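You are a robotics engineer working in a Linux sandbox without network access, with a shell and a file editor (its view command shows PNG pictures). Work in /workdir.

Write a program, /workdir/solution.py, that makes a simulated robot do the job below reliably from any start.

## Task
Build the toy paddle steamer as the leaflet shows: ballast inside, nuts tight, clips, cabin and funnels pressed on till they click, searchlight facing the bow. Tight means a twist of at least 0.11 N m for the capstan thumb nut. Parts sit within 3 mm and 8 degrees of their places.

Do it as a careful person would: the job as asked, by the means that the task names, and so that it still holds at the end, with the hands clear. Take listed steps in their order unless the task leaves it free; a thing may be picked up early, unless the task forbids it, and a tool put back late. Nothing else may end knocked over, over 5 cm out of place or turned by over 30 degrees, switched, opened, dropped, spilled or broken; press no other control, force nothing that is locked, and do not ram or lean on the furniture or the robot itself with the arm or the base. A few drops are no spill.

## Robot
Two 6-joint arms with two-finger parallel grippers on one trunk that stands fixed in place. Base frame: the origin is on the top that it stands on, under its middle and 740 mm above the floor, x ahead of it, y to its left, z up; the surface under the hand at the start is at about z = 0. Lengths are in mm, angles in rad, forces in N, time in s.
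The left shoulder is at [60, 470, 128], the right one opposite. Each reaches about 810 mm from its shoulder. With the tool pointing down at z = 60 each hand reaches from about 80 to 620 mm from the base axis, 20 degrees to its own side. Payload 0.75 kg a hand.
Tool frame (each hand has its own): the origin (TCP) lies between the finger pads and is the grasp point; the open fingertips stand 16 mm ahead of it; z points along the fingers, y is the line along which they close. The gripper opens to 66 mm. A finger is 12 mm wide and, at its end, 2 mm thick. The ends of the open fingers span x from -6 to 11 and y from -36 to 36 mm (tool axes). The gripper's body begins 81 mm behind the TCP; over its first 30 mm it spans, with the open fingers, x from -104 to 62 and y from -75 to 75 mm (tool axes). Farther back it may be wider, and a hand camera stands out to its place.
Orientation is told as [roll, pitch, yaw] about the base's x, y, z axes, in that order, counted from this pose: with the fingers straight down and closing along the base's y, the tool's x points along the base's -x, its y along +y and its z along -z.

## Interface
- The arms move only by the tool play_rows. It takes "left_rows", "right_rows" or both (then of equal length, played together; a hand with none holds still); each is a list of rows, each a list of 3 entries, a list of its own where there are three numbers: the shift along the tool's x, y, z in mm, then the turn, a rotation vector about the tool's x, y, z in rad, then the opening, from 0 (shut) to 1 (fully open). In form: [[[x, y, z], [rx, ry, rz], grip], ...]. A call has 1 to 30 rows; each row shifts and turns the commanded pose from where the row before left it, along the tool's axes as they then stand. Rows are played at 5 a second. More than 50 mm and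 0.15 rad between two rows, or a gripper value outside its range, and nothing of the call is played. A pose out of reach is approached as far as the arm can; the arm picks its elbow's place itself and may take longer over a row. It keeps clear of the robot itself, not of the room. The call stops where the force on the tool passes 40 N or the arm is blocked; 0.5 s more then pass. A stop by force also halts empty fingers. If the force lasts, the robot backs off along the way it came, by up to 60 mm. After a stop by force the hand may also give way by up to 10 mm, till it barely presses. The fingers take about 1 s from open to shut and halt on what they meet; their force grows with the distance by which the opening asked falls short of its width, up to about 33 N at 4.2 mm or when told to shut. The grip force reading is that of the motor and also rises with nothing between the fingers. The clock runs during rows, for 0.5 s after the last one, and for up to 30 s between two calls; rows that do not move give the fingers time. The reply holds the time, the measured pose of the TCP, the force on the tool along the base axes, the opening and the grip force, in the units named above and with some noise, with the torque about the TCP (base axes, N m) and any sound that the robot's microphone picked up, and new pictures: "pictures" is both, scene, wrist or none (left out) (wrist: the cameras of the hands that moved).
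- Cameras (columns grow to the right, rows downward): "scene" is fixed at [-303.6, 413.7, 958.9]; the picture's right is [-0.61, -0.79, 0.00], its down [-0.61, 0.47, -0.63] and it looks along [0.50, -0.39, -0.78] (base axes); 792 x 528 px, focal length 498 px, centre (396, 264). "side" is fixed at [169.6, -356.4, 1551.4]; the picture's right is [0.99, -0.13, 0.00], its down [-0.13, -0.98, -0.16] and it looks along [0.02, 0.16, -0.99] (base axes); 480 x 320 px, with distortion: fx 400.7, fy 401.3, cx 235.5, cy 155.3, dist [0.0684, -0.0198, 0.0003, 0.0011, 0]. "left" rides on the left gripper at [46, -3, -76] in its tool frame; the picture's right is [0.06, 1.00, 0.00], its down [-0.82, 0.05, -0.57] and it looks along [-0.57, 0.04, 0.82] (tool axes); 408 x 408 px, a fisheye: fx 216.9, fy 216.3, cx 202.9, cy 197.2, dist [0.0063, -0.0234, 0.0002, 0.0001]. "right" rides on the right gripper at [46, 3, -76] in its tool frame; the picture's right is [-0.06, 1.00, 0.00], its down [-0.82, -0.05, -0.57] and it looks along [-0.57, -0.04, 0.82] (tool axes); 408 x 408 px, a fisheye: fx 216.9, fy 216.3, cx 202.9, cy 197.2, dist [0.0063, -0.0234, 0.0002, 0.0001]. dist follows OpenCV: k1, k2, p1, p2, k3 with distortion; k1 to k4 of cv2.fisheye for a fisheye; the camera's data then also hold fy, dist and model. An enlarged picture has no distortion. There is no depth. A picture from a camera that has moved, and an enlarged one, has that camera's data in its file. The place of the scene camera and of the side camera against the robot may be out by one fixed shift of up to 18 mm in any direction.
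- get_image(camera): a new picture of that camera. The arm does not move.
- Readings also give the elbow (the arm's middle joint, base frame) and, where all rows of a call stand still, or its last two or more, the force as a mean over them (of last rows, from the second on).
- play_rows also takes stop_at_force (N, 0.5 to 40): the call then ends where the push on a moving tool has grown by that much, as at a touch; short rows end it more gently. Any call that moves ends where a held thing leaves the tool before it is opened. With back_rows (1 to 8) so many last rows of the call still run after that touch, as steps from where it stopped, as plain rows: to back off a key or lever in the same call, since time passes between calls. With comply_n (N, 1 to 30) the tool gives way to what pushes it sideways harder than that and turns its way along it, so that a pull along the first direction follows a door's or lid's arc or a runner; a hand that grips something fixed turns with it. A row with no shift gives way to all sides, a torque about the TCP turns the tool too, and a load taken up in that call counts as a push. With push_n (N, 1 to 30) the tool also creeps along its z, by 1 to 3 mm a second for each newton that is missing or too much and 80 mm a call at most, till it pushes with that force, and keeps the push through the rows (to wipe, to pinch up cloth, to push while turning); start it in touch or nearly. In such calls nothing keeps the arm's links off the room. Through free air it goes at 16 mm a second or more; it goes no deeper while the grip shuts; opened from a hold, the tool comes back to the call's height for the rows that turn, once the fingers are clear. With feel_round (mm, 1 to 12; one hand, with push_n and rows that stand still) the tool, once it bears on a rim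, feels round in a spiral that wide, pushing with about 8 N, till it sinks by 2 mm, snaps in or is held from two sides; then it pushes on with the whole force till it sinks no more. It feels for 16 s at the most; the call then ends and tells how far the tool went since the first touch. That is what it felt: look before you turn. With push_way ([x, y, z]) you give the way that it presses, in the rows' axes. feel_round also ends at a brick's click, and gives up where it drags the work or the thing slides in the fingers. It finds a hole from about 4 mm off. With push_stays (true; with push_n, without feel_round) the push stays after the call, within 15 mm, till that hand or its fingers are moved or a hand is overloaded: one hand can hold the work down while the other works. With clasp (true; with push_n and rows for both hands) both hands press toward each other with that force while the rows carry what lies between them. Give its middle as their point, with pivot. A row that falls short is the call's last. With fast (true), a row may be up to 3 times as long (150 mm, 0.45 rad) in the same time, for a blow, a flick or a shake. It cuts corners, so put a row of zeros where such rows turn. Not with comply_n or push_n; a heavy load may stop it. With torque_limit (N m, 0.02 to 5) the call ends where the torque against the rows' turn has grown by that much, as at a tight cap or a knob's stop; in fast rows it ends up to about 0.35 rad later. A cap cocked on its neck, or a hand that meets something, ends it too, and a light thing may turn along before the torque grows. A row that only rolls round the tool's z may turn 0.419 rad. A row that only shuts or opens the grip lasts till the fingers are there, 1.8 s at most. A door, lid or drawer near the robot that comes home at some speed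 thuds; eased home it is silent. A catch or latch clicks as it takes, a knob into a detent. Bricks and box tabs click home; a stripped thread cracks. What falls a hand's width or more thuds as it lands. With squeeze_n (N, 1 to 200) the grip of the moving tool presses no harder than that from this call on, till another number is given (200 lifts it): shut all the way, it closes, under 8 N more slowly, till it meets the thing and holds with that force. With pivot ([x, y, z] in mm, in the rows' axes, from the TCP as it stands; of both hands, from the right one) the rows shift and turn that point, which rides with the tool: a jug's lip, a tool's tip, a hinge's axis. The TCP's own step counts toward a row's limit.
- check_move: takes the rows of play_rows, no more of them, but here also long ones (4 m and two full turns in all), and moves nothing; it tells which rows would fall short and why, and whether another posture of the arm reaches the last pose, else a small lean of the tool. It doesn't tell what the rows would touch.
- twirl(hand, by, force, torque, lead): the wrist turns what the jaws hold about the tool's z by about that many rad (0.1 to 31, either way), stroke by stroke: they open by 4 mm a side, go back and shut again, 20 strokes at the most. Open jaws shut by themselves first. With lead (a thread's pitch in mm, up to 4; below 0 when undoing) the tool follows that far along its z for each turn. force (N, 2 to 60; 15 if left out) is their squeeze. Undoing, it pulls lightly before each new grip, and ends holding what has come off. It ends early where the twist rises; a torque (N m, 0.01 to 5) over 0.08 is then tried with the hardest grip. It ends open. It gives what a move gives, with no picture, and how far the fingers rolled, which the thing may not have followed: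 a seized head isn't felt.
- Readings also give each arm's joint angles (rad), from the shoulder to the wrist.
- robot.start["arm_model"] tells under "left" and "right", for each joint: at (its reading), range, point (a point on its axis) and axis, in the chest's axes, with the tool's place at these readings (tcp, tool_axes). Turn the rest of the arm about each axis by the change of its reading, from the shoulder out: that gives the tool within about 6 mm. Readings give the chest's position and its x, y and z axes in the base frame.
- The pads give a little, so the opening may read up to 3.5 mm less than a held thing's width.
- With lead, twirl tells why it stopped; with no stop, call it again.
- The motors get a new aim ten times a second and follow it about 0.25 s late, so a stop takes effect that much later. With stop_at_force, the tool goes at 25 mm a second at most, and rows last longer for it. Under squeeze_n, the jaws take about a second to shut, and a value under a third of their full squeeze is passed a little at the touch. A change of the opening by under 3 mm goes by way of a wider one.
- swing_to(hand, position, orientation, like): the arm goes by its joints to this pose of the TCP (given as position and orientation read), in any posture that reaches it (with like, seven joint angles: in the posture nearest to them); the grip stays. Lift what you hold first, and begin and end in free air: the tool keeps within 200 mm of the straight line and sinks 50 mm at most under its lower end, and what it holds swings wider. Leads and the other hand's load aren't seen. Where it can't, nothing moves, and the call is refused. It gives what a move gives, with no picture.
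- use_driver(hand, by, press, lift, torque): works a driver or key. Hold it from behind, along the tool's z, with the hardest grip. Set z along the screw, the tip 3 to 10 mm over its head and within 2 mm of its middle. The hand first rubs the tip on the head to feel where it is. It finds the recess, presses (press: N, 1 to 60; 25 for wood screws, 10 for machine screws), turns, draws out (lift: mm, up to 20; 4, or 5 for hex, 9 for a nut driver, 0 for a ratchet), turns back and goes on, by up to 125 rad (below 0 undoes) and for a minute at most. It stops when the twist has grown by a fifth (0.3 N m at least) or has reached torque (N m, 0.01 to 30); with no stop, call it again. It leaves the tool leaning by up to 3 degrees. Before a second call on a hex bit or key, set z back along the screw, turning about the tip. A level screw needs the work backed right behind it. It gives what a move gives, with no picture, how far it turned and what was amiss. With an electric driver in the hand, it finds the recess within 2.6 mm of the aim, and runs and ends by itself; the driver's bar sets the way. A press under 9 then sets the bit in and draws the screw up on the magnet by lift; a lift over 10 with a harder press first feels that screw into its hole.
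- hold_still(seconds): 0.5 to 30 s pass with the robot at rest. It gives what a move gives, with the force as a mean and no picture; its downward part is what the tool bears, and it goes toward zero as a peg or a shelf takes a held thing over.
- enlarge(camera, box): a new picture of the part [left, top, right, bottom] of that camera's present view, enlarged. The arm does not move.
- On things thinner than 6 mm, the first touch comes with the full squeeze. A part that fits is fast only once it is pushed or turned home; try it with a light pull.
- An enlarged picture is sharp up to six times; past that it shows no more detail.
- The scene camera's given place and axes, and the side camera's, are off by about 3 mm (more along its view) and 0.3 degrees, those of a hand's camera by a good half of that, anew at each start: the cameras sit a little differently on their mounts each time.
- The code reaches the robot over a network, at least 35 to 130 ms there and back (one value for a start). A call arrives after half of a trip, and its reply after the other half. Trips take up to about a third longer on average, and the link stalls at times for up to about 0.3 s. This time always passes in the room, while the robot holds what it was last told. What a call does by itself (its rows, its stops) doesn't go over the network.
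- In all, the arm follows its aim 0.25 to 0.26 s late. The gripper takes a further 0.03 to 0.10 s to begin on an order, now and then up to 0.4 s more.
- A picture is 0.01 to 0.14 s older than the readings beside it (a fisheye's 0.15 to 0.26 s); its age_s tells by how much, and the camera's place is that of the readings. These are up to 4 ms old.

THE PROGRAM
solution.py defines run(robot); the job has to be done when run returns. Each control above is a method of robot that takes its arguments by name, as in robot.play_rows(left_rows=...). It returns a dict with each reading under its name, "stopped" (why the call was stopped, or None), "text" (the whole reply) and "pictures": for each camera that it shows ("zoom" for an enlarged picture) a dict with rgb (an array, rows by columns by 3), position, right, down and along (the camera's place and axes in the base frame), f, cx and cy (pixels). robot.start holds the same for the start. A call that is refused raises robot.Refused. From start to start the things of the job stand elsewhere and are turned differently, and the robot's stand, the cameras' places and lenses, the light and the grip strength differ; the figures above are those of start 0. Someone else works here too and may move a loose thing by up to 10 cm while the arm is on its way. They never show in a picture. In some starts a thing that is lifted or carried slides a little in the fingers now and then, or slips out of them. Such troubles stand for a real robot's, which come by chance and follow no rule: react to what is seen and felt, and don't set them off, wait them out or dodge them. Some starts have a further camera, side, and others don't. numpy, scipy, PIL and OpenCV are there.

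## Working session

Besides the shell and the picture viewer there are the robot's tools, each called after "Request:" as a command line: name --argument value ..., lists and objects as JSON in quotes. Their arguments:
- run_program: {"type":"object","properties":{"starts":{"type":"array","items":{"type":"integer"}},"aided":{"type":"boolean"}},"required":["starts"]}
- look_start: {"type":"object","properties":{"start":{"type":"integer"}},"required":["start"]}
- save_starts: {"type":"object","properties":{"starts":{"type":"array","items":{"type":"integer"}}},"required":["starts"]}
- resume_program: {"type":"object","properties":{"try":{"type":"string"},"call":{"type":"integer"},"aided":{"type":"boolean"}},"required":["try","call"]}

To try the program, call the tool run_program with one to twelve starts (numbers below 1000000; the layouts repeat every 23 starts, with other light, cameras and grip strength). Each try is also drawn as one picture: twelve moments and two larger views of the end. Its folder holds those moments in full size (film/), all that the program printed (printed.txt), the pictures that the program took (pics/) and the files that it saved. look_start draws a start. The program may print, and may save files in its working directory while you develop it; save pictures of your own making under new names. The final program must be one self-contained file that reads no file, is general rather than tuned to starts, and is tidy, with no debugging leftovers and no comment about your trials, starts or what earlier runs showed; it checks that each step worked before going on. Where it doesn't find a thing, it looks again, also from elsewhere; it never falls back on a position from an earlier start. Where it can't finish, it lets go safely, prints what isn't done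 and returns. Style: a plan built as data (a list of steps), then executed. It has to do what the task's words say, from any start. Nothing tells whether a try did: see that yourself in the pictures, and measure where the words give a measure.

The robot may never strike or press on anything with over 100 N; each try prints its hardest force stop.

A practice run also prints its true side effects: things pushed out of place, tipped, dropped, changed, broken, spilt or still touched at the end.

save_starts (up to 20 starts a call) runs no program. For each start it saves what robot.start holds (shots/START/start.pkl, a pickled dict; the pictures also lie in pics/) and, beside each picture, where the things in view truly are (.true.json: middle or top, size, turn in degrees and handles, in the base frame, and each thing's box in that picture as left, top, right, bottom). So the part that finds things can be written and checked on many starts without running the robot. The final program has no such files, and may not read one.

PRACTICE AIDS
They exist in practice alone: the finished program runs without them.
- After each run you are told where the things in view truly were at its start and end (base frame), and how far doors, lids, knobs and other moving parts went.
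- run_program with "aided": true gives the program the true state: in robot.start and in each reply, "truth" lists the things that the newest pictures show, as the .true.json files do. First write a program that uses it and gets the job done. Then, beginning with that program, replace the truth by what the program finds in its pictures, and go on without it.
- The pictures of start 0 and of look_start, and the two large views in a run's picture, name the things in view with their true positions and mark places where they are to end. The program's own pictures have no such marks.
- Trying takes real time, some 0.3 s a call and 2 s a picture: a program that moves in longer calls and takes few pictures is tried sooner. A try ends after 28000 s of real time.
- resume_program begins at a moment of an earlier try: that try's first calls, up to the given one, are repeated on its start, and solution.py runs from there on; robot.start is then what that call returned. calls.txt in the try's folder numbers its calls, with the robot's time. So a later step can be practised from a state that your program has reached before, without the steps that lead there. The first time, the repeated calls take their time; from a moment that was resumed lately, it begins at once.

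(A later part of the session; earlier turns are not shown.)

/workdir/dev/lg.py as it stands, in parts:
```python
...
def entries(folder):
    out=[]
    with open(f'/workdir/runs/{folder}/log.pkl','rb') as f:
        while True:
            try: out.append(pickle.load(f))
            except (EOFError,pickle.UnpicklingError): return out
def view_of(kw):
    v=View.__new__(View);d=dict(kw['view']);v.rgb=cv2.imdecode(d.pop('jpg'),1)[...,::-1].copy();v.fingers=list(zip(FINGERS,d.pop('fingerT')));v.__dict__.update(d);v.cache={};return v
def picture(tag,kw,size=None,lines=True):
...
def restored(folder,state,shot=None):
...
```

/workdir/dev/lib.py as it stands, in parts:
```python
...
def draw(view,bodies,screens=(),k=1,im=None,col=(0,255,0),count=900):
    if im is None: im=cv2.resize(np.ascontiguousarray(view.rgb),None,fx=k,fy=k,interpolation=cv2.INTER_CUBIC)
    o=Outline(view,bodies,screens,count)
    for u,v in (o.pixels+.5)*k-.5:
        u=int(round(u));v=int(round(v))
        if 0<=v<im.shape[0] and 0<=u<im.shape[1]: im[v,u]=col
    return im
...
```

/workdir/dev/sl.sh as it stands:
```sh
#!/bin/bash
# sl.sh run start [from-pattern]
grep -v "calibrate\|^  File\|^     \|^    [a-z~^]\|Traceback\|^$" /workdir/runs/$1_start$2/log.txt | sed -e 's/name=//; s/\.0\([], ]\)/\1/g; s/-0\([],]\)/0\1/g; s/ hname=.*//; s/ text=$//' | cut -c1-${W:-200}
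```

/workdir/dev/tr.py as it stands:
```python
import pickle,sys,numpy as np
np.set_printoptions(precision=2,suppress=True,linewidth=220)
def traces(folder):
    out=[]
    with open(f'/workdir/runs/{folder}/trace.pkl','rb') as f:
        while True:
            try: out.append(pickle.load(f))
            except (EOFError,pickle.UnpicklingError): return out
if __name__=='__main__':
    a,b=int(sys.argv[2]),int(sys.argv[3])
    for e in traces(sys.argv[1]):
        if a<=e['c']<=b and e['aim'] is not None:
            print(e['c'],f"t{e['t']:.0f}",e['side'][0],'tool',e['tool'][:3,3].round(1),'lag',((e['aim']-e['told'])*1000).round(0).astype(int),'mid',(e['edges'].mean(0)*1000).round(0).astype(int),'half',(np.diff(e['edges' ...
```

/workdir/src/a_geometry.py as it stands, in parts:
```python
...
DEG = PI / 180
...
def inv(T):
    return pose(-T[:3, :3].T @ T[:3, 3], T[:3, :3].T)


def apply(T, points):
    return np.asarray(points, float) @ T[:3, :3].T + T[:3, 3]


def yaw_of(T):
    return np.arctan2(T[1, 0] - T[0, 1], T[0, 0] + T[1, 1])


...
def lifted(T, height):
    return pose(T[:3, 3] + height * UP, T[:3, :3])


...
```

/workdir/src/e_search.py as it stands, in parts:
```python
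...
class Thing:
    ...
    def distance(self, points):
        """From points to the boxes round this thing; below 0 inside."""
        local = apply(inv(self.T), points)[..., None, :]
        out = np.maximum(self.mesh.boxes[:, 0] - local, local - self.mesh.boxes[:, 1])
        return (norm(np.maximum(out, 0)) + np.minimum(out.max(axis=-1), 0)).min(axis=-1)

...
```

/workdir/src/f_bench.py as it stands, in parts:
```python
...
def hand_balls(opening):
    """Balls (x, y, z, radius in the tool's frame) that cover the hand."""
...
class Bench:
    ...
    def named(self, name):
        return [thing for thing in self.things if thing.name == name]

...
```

```bash
cd /workdir; python3 dev/st.py 025 39 step=4,12,13,14,15,16,17,18 | cut -c1-400;  W=250 dev/sl.sh 025 39 | sed -n '/== step 13/,/== step 14/p;/== step 15/,/== step 16/p' | grep -v " boat \| locate \|ease" | cut -c1-200 | sed -e 's/play_rows stopped in //' | head -90
```

```text
4 deck
   39 L0/0 st5.1[-1.0,0.2] |t3:0.3 (0.8,1.0,-8) p1.1 S[0.83 1.3 -0.4 1]
12 wheelhouse
   39 L0/0 |t1:0.2 (-0.1,0.2,-7) S[0.75 2.7 -0.1 2] S[0.85 0.1 -0.8 2]
13 port crown
   39 R1/-10 !Missing('the crown is not where it was') R1/-10 |t5:0.3 (0.4,-0.3,1) POP (0.3,-0.5,-7) S[0.94 0.7 -2.7 1] SNAP again:cabin9>0
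14 starboard crown
   39 R1/-10 |t0:0.3 (-0.3,0.6,-6) S[0.72 1.7 -6.5 9] S[0.97 0.9 -1.0 2]
15 roof
   39 R2/-20 |t9:0.8 (-0.4,0.1,4) (0.4,-0.1,1) (0.3,-0.2,0) |t2:0.2 (1.6,-0.9,-2) (3.6,-0.5,-1) (4.5,-1.6,-1) |t5:0.5 (0.1,-0.6,-0) (1.0,-1.4,-1) (0.9,-1.5,-0) |t3:0.3 (0.7,1.3,-0) POP (2.0,0.8,-1) (2.8,0.5,0) |t5:0.3 (1.9,-1.0,-1) (2.6,-1.1,-1) (3.9,-1.7,-0) |t4:0.4 (2.5,-0.3,3) (2.6,0.2,-1) (0.4,1.0,-1) |t3:0.5 (-0.8,-1.3,-1) (-0.6,
16 mast
   39 R0/0 |t5:0.5 (0.3,0.3,-10) p0.8 S[0.97 1.0 0.7 1]
17 searchlight
   39 R2/20 STOP:the force on the tool  !Trouble('the arm was stopped on its way') R3/-20 R3/-20 STOP:the force on the tool  !Trouble('the arm was stopped on its way') R7/20 STOP:the force on the tool  !Trouble('the arm was stopped on its way') R8/-20 STOP:the force on the tool  !Trouble('the arm was stopped on its way') R10/20> L0/0 
18 basket
   39 R1/0 |t4:0.5 (-0.1,-0.3,-7) p1.6 S[0.93 0.7 0.4 3]
== step 13 port crown call 931 t 1411 cpu 52
#371 t1411 c931 plan crown cost=0.56 lean=-10 yaw=0 side=right at=[375.38,-74.27,-0.25] relay=None
#373 t1419 c934 trouble what=Missing('the crown is not where it was')
#374 t1422 c936 inspect side=right point=[375.32,-74.34,0]
#375 t1426 c952 plan crown cost=0.53 lean=-10 yaw=45 side=right at=[426.45,-11.34,-0.44] relay=None
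#377 t1438 c958 close crown score=0.87 moved=[-0.15,0.02,-0.1,0,0,0]
#378 t1444 c962 grip crown width=22 miss=[-0.62,-0.02,0.09,0,0,0] shift=[-0.94,-1.34,0.45,-0.01,0.01,0]
#380 t1450 c966 held crown support=[0.88,0.88] seen=265 moved=[0.17,0.54,-0.37,-0.01,0.01,0.01]
#381 t1450 c966 mouth funnel support=0.86 seen=293 moved=[-0.94,1.06,0.22,0,-0.01,0]
#382 t1455 c970 held crown support=[0.87,0.87] seen=262 moved=[-0.42,0.17,-0.41,0,0.01,0]
#383 t1455 c970 mouth funnel support=0.85 seen=221 moved=[-0.53,1.6,-0.1,-0.01,-0.01,0]
#384 t1465 c976 trim tries=5 miss=[-0.31,-0.08,0,0.4,-0.05,-0.15] above=5.3
#385 t1467 c978 dip crown miss=[0.42,-0.28,1.08,-0.7,0.09,0.2]
   TEXT heard: pop play_rows 979
#386 t1471 c980 dip crown miss=[0.29,-0.51,-6.64,-1.6,0.57,-0.33]
#388 t1476 c986 seat crown support=0.94 paint=0.84 across=0.73 along=-2.7 turn=[-0.99,-0.04,-0.83]
   TEXT heard: snap play_rows 995
#390 t1495 c996 again cabin newtons=9 cost=0.01 miss=[-1.39,0.42,1.59] force=[-2.54,4.48,4.89] sprung=0
== step 14 starboard crown call 999 t 1500 cpu 55
== step 15 roof call 1026 t 1543 cpu 56
#406 t1543 c1026 plan roof cost=2.29 lean=-20 yaw=0 side=right at=[473.76,-458.11,-1.78] relay=None
#408 t1553 c1032 close roof score=0.88 moved=[0.37,0.3,0.56,0,0,0]
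#409 t1560 c1036 grip roof width=42.9 miss=[0.44,0.63,0.16,0,0,0] shift=[-0.1,0.1,0,0,0,0]
#410 t1562 c1037 route spare=-2.06 start=[0.03,0.33,1.84,-0.01,0.63,0.01] goal=[1.12,0.85,0.68,0.17,1.3,-0.46] side=right
#415 t1574 c1046 held roof support=[0.83,0.83] seen=212 moved=[-0.53,0.7,0.14,0,0,0]
#416 t1574 c1046 mouth wheelhouse support=0.49 seen=170 moved=[0.25,2.09,0.74,-0.02,0,0.01]
#417 t1578 c1049 held roof support=[0.83,0.83] seen=211 moved=[-0.17,-0.03,-0.14,0,0,0]
#418 t1578 c1049 mouth wheelhouse support=0.38 seen=164 moved=[0.81,-0.26,2.16,-0.02,0,0]
#419 t1595 c1060 trim tries=9 miss=[0.65,-0.54,0,0.04,-0.21,-0.01] above=5.83
#420 t1597 c1062 dip roof miss=[-0.39,0.08,3.55,-0.56,0.01,-0.02]
#421 t1601 c1064 dip roof miss=[0.38,-0.11,0.51,-0.66,0.23,-0.23]
#422 t1606 c1067 dip roof miss=[0.28,-0.24,0.38,-0.64,0.45,-0.44]
#424 t1611 c1072 held roof support=[0.83,0.83] seen=219 moved=[0.38,0.29,-0.26,0,0,0]
#425 t1611 c1072 mouth wheelhouse support=0.45 seen=177 moved=[0.18,0.9,0.49,0,0,0.02]
#426 t1616 c1076 held roof support=[0.84,0.84] seen=211 moved=[-0.2,-0.25,-0.58,0,0,0]
#427 t1616 c1076 mouth wheelhouse support=0.5 seen=158 moved=[0.57,-1.84,1.67,-0.04,0,0.03]
#428 t1621 c1079 trim tries=2 miss=[0.04,-0.18,0,0.34,0.31,-0.09] above=7.26
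#429 t1623 c1081 dip roof miss=[1.55,-0.93,-1.55,-0.86,-0.41,0.08]
#430 t1627 c1083 dip roof miss=[3.58,-0.45,-1.26,-0.49,-0.15,-0.22]
#431 t1632 c1086 dip roof miss=[4.5,-1.61,-0.78,-0.31,-0.48,-0.55]
#433 t1637 c1091 held roof support=[0.82,0.82] seen=212 moved=[0.1,-0.01,0.72,0,0,0]
#434 t1637 c1091 mouth wheelhouse support=0.47 seen=189 moved=[0.29,0.69,-0.2,0.01,0,0]
#435 t1642 c1095 held roof support=[0.81,0.81] seen=219 moved=[-0.31,0.32,0.04,0,0,0]
#436 t1642 c1095 mouth wheelhouse support=0.48 seen=161 moved=[-0.04,-1.28,-0.28,-0.01,0,0]
#437 t1652 c1101 trim tries=5 miss=[0.08,-0.52,0,0.22,-0.33,-0.02] above=4.83
#438 t1654 c1103 dip roof miss=[0.06,-0.56,-0.5,-0.73,0.34,0.01]
#439 t1657 c1105 dip roof miss=[1.02,-1.38,-0.6,-0.32,0.49,-0.2]
#440 t1663 c1108 dip roof miss=[0.92,-1.54,-0.38,-0.33,0.33,-0.14]
#442 t1667 c1113 held roof support=[0.82,0.82] seen=214 moved=[-0.05,-0.25,-0.38,0,0,0]
#443 t1667 c1113 mouth wheelhouse support=0.41 seen=230 moved=[0.77,-3.57,3.19,-0.01,-0.01,0]
#444 t1674 c1117 held roof support=[0.84,0.84] seen=211 moved=[0.64,-0.01,0.15,0,0,0]
#445 t1674 c1117 mouth wheelhouse support=0.41 seen=114 moved=[-0.17,-0.31,0.22,0,0,-0.01]
#446 t1680 c1121 trim tries=3 miss=[-0.3,0.16,0,-1.47,-0.26,-0.18] above=14.95
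#447 t1682 c1123 dip roof miss=[0.68,1.3,-0.31,-0.06,1.22,0.35]
   TEXT heard: pop play_rows 1124
#448 t1686 c1125 dip roof miss=[2.02,0.76,-0.56,0.26,1.21,-0.2]
#449 t1692 c1128 dip roof miss=[2.8,0.53,0.14,0.17,1.32,-0.59]
#451 t1696 c1133 held roof support=[0.82,0.82] seen=211 moved=[-0.56,-0.01,0.09,0,0,0]
#452 t1696 c1133 mouth wheelhouse support=0.41 seen=216 moved=[0.92,-1.91,3.48,0,0,-0.01]
#453 t1700 c1136 held roof support=[0.83,0.83] seen=218 moved=[0.19,0.17,0.02,0,0,0]
#454 t1700 c1136 mouth wheelhouse support=0.43 seen=151 moved=[0.3,0.36,0.17,-0.01,0,-0.01]
#455 t1709 c1142 trim tries=5 miss=[-0.18,0.26,0,-0.91,-0.13,0.05] above=9.6
#456 t1711 c1144 dip roof miss=[1.89,-1.04,-0.99,0.62,0.46,0.1]
#457 t1715 c1146 dip roof miss=[2.64,-1.14,-1.11,0.75,0.67,-0.1]
#458 t1720 c1149 dip roof miss=[3.88,-1.68,-0.47,1.14,0.44,0.12]
#460 t1725 c1154 held roof support=[0.82,0.82] seen=212 moved=[-0.19,-0.29,0.08,0,0,0]
#461 t1725 c1154 mouth wheelhouse support=0.43 seen=202 moved=[0.82,-0.37,3.96,-0.04,0,0]
#462 t1730 c1158 held roof support=[0.84,0.84] seen=211 moved=[0.37,-0.06,-0.34,0,0,0]
#463 t1730 c1158 mouth wheelhouse support=0.41 seen=157 moved=[0.22,0.17,0.97,-0.02,0,0]
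#464 t1738 c1163 trim tries=4 miss=[0.25,0.35,0,-0.69,-0.31,-0.03] above=4.98
#465 t1740 c1165 dip roof miss=[2.51,-0.28,2.61,0.75,0.2,-0.1]
#466 t1743 c1167 dip roof miss=[2.56,0.17,-1.16,0.37,0.58,-0.32]
#467 t1749 c1170 dip roof miss=[0.43,1.04,-1.19,0.08,0.7,-0.23]
#470 t1755 c1177 held roof support=[0.82,0.82] seen=213 moved=[-0.53,0.17,0.24,0,0,0]
#471 t1755 c1177 mouth wheelhouse support=0.73 seen=213 moved=[0.43,-0.36,0.21,0,0,-0.01]
#472 t1762 c1182 held roof support=[0.8,0.8] seen=212 moved=[0.32,-0.06,-0.75,0,0,0]
#473 t1762 c1182 mouth wheelhouse support=0.79 seen=152 moved=[0.36,-0.01,0.39,-0.01,0,-0.01]
#474 t1768 c1186 trim tries=3 miss=[-0.49,0,0,0.13,0.46,0.31] above=8.01
#475 t1771 c1188 dip roof miss=[-0.75,-1.26,-1.17,-0.75,-0.23,-0.28]
#476 t1774 c1190 dip roof miss=[-0.61,-0.52,-5.76,-1.15,0.16,-0.27]
#478 t1780 c1196 seat roof support=0.82 paint=1 across=0.8 along=-0.31 turn=[0.19,0.32,-0.41]
   TEXT heard: pop play_rows 1206
#480 t1801 c1207 again cabin newtons=9 cost=0.01 miss=[-0.92,-0.4,1.12] force=[0.47,-0.88,12.23] sprung=2
   TEXT heard: snap play_rows 1208
   TEXT heard: pop play_rows 1215
#482 t1823 c1221 again funnel newtons=9 cost=0.01 miss=[-0.71,-1.64,2.28] force=[-1.62,3.48,13.11] sprung=2
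#484 t1847 c1234 again funnel newtons=9 cost=0.44 miss=[0.01,0.39,2.06] force=[3.98,-7.9,19.33] sprung=2
#486 t1875 c1249 again clip newtons=9 cost=0.01 miss=[0.76,2.19,1.89] force=[0.45,-1.24,14.65] sprung=2
#488 t1896 c1262 again clip newtons=9 cost=0.02 miss=[0.43,0.44,1.75] force=[3.23,-1.74,18.51] sprung=2
   TEXT heard: snap play_rows 1273
```

```bash
cd /workdir; W=250 dev/sl.sh 025 39 | sed -n '/^#488/,/== step 19/p' | grep -v " boat \| locate \|ease\|trim\| mouth \| held " | cut -c1-170 | sed -e 's/play_rows stopped in //' | head -50; python3 dev/lg.py 025_start39 365 368 369 416 418 471 480 482 w=1600
```

```text
#488 t1896 c1262 again clip newtons=9 cost=0.02 miss=[0.43,0.44,1.75] force=[3.23,-1.74,18.51] sprung=2
   TEXT heard: snap play_rows 1273
#490 t1918 c1276 again cabin newtons=9 cost=0.01 miss=[-0.12,-0.43,1.06] force=[-1.57,2.52,12.31] sprung=1
   TEXT heard: pop play_rows 1288
#492 t1938 c1290 again cabin newtons=14 cost=0.01 miss=[-0.3,0.31,0.4] force=[-0.97,1.09,18.37] sprung=2
   TEXT heard: snap play_rows 1291
   TEXT heard: pop play_rows 1298
#494 t1960 c1304 again funnel newtons=14 cost=0.01 miss=[0.09,0.46,2.11] force=[-3.82,7.73,15.1] sprung=2
#496 t1986 c1318 again funnel newtons=14 cost=0.49 miss=[0.6,-0.25,2.02] force=[-0.89,1.88,19.16] sprung=2
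#498 t2014 c1333 again clip newtons=14 cost=0.01 miss=[0.86,0.9,0.99] force=[2.15,-0.6,21.07] sprung=2
#500 t2034 c1345 again clip newtons=14 cost=0.02 miss=[-0.64,0.04,1.74] force=[-1.61,1.74,17.65] sprung=2
   TEXT heard: snap play_rows 1356
   TEXT heard: pop play_rows 1357
#502 t2056 c1359 again cabin newtons=14 cost=0.01 miss=[0.84,-0.12,0.65] force=[-1.54,1.66,16.49] sprung=2
   TEXT heard: snap play_rows 1360
   TEXT heard: pop play_rows 1370
#504 t2074 c1372 again cabin newtons=20 cost=0.01 miss=[-0.6,-0.34,0.8] force=[0.6,-1.1,27.36] sprung=2
   TEXT heard: pop play_rows 1384
#506 t2096 c1386 again funnel newtons=20 cost=0.01 miss=[-0.37,-0.61,1.55] force=[-1.79,4.31,21.06] sprung=3
#508 t2122 c1400 again funnel newtons=20 cost=0.48 miss=[0.55,-0.99,2.34] force=[3.48,-7.7,32.18] sprung=3
#510 t2149 c1414 again clip newtons=20 cost=0.01 miss=[0.05,0.3,1.65] force=[-0.67,0.49,19.22] sprung=3
#512 t2172 c1428 again clip newtons=20 cost=0.02 miss=[-0.3,2.09,0.27] force=[0.72,1.9,22.3] sprung=3
   TEXT heard: snap play_rows 1438
   TEXT heard: pop play_rows 1439
#514 t2194 c1441 again cabin newtons=20 cost=0.01 miss=[-0.21,-0.06,0.87] force=[-0.86,1.05,24.95] sprung=3
   TEXT heard: snap play_rows 1442
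== step 16 mast call 1444 t 2198 cpu 67
#515 t2198 c1444 plan mast cost=0.19 lean=0 yaw=15 side=right at=[342.14,-358.4,3.85] relay=None
#517 t2210 c1451 close mast score=0.85 moved=[0.98,-0.17,-1.7,0,0,-0.07]
#518 t2214 c1453 grip mast width=10.4 miss=[-0.5,0.07,0.44,0,0,0] shift=[-0.1,-0.21,-0.52,0,0,0]
#525 t2234 c1468 dip mast miss=[0.28,0.31,-10.21,-0.55,0.97,0.03]
#526 t2238 c1470 press newtons=2 left=0.76 force=[-0.45,0.11,0.16] heard=
#528 t2244 c1476 seat mast support=0.97 paint=0.94 across=1.01 along=0.66 turn=[0.61,-0.73,-0.45]
== step 17 searchlight call 1476 t 2244 cpu 69
#529 t2244 c1476 plan searchlight cost=2.48 lean=20 yaw=0 side=right at=[235.96,-377.59,3.9] relay=None
#531 t2253 c1481 close searchlight score=0.9 moved=[0.12,0.18,-0.28,0,0,0.01]
   STOPPED row 5 (right hand): the force on the tool passed its limit at 40 N (the readings are from after the stop); the commanded pose is now the m
#532 t2255 c1482 trouble what=Trouble('the arm was stopped on its way')
#533 t2258 c1484 plan searchlight cost=3.13 lean=-20 yaw=180 side=right at=[240.43,-378.15,2.47] relay=None
#535 t2264 c1486 plan searchlight cost=3.23 lean=-20 yaw=180 side=right at=[239.79,-376.23,1.95] relay=None
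#537 t2274 c1494 close searchlight score=0.75 moved=[1.15,-0.16,1.26,-0.01,-0.02,-0.01]
   STOPPED row 4 (right hand): the force on the tool passed its limit at 48 N (the readings are from after the stop); the commanded pose is now the m
#538 t2276 c1495 trouble what=Trouble('the arm was stopped on its way')
#539 t2278 c1497 plan searchlight cost=7.4 lean=20 yaw=0 side=right at=[240.78,-376.66,3.18] relay=None
#541 t2290 c1503 close searchlight score=0.92 moved=[0.16,-0.24,-0.6,0,0,0.01]
   STOPPED row 5 (right hand): the force on the tool passed its limit at 41 N (the readings are from after the stop); the commanded pose is now the m
#542 t2292 c1504 trouble what=Trouble('the arm was stopped on its way')
#543 t2294 c1506 plan searchlight cost=7.86 lean=-20 yaw=180 side=right at=[243.19,-376.49,2.37] relay=None
#545 t2307 c1513 close searchlight score=0.79 moved=[0.88,0.18,1,-0.01,-0.02,-0.02]
   STOPPED row 4 (right hand): the force on the tool passed its limit at 48 N (the readings are from after the stop); the commanded pose is now the m
```

View /workdir/pics/m.png

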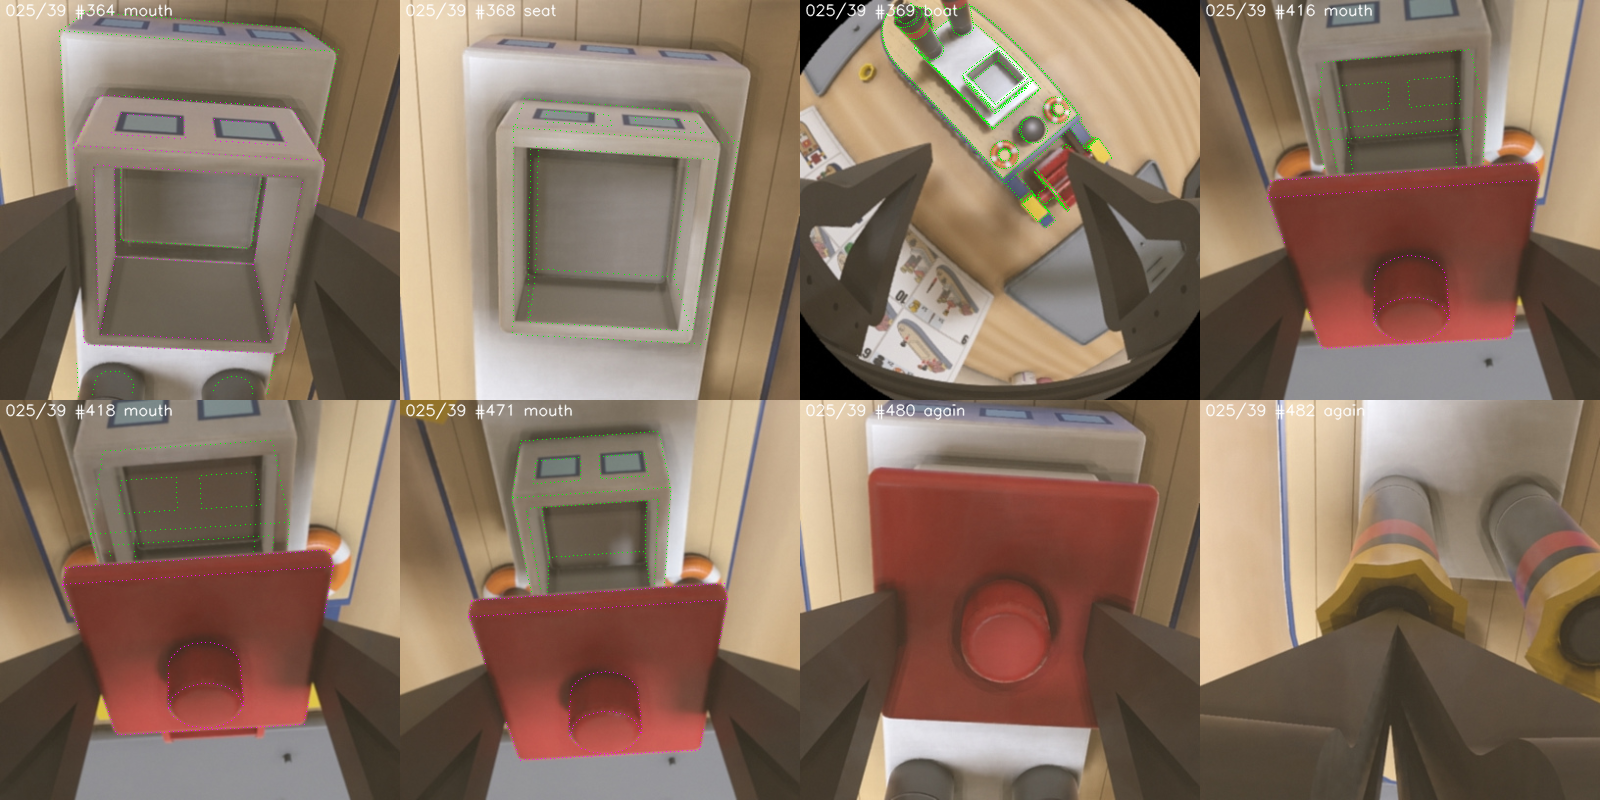

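```bash
cd /workdir; W=150 dev/sl.sh 025 39 | grep "^#\(39[0-9]\|40[0-9]\|41[0-9]\|423\|432\|441\|450\|459\|468\|469\) " | grep "boat"; python3 dev/lg.py 025_start39 411 412 413 414 468 469 531 537 w=1600; grep -A1 "^#531\|^#537" runs/025_start39/log.txt | grep STOP | cut -c 200-500;  python3 dev/tr.py 025_start39 1477 1483 | cut -c1-210
```

```text
#395 t1524 c1010 boat support=0.77 moved=[1.85,0.27,-0.46,0.03,-0.01,0]
#402 t1538 c1022 boat support=0.76 moved=[-0.16,0.17,0.09,0,0,0]
#404 t1543 c1025 boat support=0.72 moved=[-1.32,-1.43,-0.6,-0.01,0.01,-0.01]
#411 t1568 c1039 boat support=0.71 moved=[1.55,11.61,0.62,-0.02,-0.02,-0.01]
#412 t1570 c1041 boat support=0.73 moved=[0.38,13.42,0.21,0,0,0.01]
#413 t1572 c1043 boat support=0.75 moved=[-1.51,-12.06,-0.49,0,0.02,0.01]
#414 t1574 c1045 boat support=0.78 moved=[1.16,1.29,0.33,0,-0.02,-0.02]
#423 t1611 c1071 boat support=0.75 moved=[0.04,4.77,0.81,0,0,-0.02]
#432 t1637 c1090 boat support=0.77 moved=[0.02,2.01,0.17,0.01,0.01,0.04]
#441 t1667 c1112 boat support=0.71 moved=[-0.39,-3.85,-0.34,0,0.01,0]
#450 t1696 c1132 boat support=0.77 moved=[0.22,-0.97,0.54,0,0,0]
#459 t1725 c1153 boat support=0.77 moved=[0.34,-0.12,-0.49,0,0,-0.01]
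#468 t1753 c1174 boat support=0.71 moved=[-0.27,-14.4,0.38,0,0,0.01]
#469 t1755 c1176 boat support=0.82 moved=[0.2,0.11,-0.71,0,-0.01,0.01]
 -375.8, 32.4]), ('right_force', [0.6, 0.9, 7.9]), ('right_joint angles', [0.211, -0.063, 0.0, 2.428, 0.312, 1.077, 0.55])]
 -374.2, 34.2]), ('right_force', [-1.7, -1.0, 5.4]), ('right_joint angles', [0.258, -0.063, 0.0, 2.419, 0.271, 1.107, -2.646])]
1477 t2249 r tool [ 244.2 -378.6   87.1] lag [ -7 -22  -1   1  22   6] mid [ -4 -19  -8   8  13  -1] half [ 3 16  7  2  2  1] F [6 2 0] M [-0.03, 0.2, 0.05] w 66.1 0.1
1479 t2251 r tool [ 246.4 -382.    56.9] lag [-3 -4  6 -4 15  4] mid [-4 -6 -8 -1 24  6] half [ 3 16  7  2  2  1] F [1 1 4] M [0.0, 0.2, 0.02] w 31.7 0.0
1480 t2253 r tool [ 246.9 -380.4   29.7] lag [-2 -3  9  1 13  0] mid [  0 -21  -2  -1  16   5] half [ 3 16  7  2  2  1] F [ 2 -1  6] M [-0.13, 0.24, 0.09] w 31.7 0.1
1482 t2255 r tool [ 247.8 -379.    29.8] lag [ -4  16  20  -6 -12 -17] mid [ -2 -19   2  -1  14   2] half [ 1 16  7  2  2  1] F [ 0 -4 38] M [-0.21, -0.14, 0.05] w 35.5 0.0
1483 t2256 r tool [ 254.3 -378.3   37. ] lag [ 1 28 10  4  0 -2] mid [0 0 0 0 0 0] half [ 2 16  6  2  2  2] F [-1  1 -5] M [0.03, -0.01, -0.01] w 32.5 0.0
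```

View /workdir/pics/m.png

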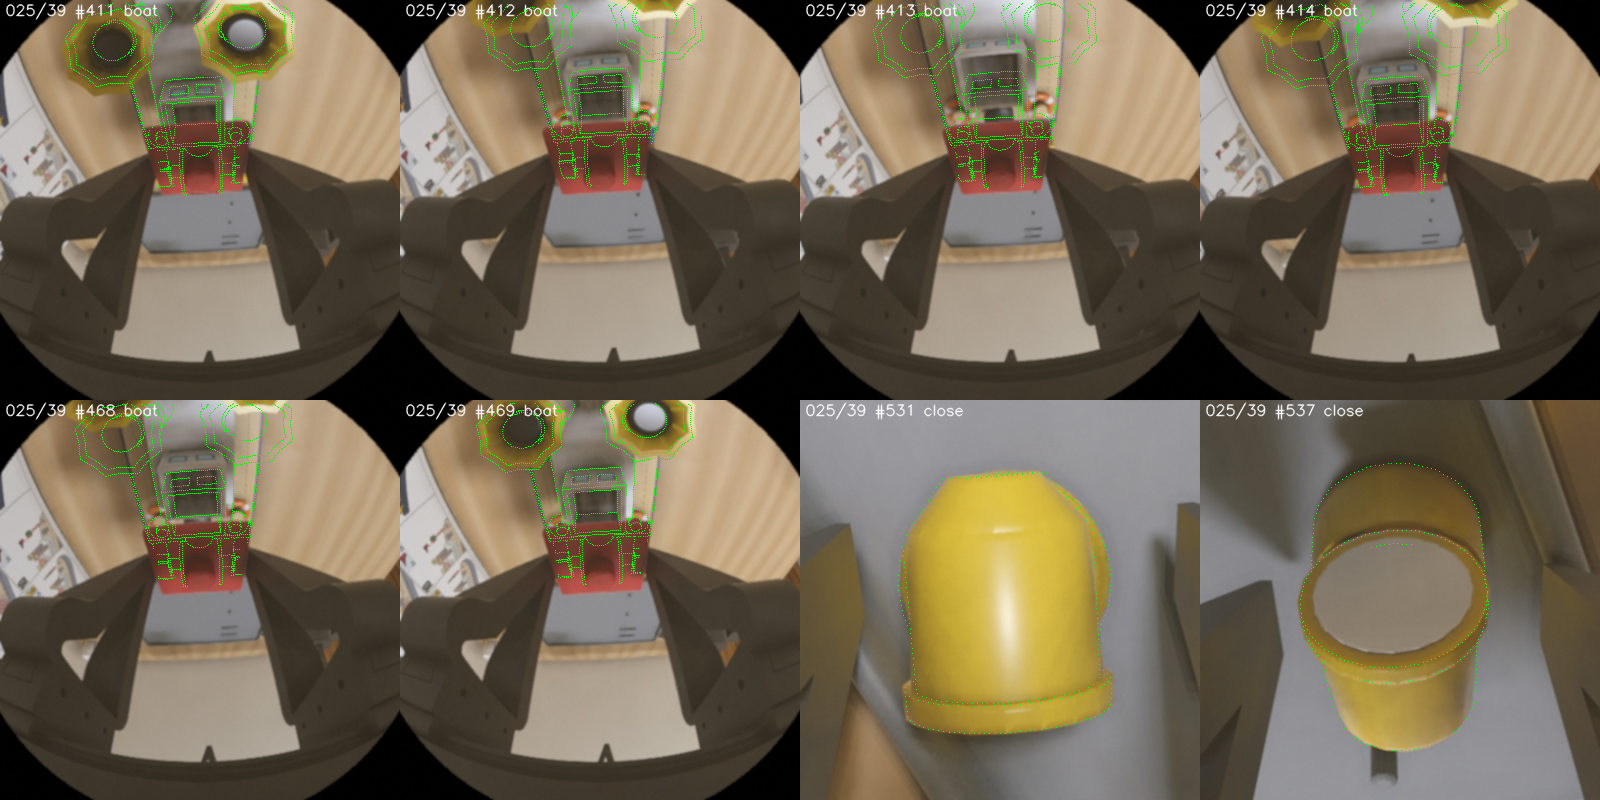

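```bash
cd /workdir; cat > /tmp/t.py <<'EOF'
import sys;sys.path.insert(0,'/workdir/dev')
from lg import *
e=entries('025_start39');job=restored('025_start39',17);tray=job.bench.named('fittings tray')[0];print(tray.T[:3,3],yaw_of(tray.T)/DEG,apply(tray.T,[-105,-96,18]))
ims=[]
for n in (530,531,536,537):
    kw=e[n][1];v=view_of(kw);k=400/v.size[0];im=picture('x',kw,400);draw(v,[tray.body],[],k,im,col=(255,0,255),count=6000);ims.append(im);print(kw['T'][:3,3])
    if 'tool' in kw:
        b=hand_balls(32);T=lifted(kw['tool'],-6);m=tray.distance(apply(T,b[:,:3]))-b[:,3];print(b[np.argsort(m)[:3]],np.sort(m)[:3],'peg in tool',apply(inv(kw['tool']),apply(tray.T,[-105,-96,18])))
cv2.imwrite('pics/m.png',np.hstack(ims)[...,::-1])
EOF
python3 /tmp/t.py; sed -n '/^def finger_mesh/,/^def fingertip_mesh/p' src/b_models.py
```

```text
[ 308.33 -265.66    0.  ] -0.24555855588456868 [ 202.92 -361.21   18.  ]
[ 240.31 -378.33    2.75]
[ 240.43 -378.15    2.47]
[[ -1.5 -17.   16.7   0. ]
 [ -1.5 -16.   16.7   0. ]
 [ -4.5 -21.    9.    0.3]] [1.86 2.75 3.35] peg in tool [41.12 -3.3  27.15]
[ 239.63 -376.5     1.92]
[ 240.78 -376.66    3.18]
[[ 9.   17.   16.7   0.  ]
 [ 9.   16.   16.7   0.  ]
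 [ 3.75 17.   16.7   0.  ]] [1.33 2.27 2.95] peg in tool [-34.44  -2.02  27.59]
def finger_mesh(side):
    levels = [(-32, 26, 3, 34, -80), (-29, 30, 3, 26, -50), (-24, 28, 3, 25, -40), (-22, 21.5, 2, 23, -37),
              (-2, 10.3, -1, 2.5, 17), (4, 4, 0, 0, 17)]
    return Mesh(loft("black", *[(rectangle(x1 - x0, y1 - y0, (x0 + x1) / 2, side * (y0 + y1) / 2), z)
                                for x0, x1, y0, y1, z in levels]))


def fingertip_mesh(side):
```

View /workdir/pics/m.png

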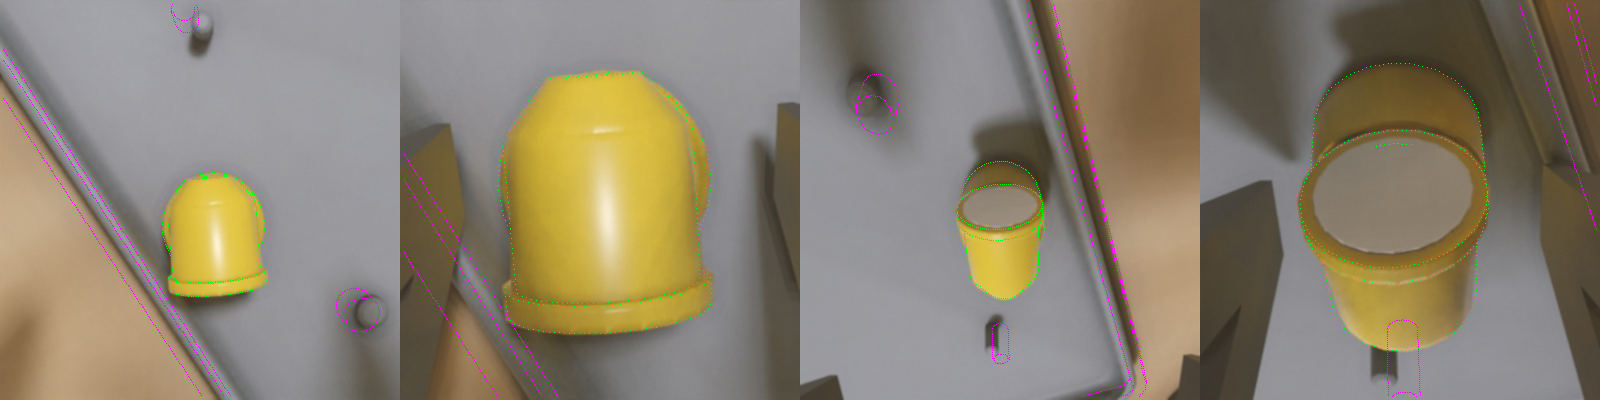

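```bash
cd /workdir; ls; wc -l src/*.py; ls runs | tail -20
```

```text
bak
dev
pics
runs
shots
solution.py
src
start0
   211 src/a_geometry.py
   183 src/b_models.py
   379 src/c_vision.py
   338 src/d_arm.py
   121 src/e_search.py
   257 src/f_bench.py
    64 src/g_survey.py
   331 src/h_job.py
   536 src/i_build.py
    47 src/j_plan.py
  2467 total
024_start27
024_start28
024_start29
024_start30
024_start31
024_start33
024_start36
024_start46
025_start24
025_start27
025_start29
025_start30
025_start32
025_start33
025_start34
025_start35
025_start36
025_start37
025_start38
025_start39
```

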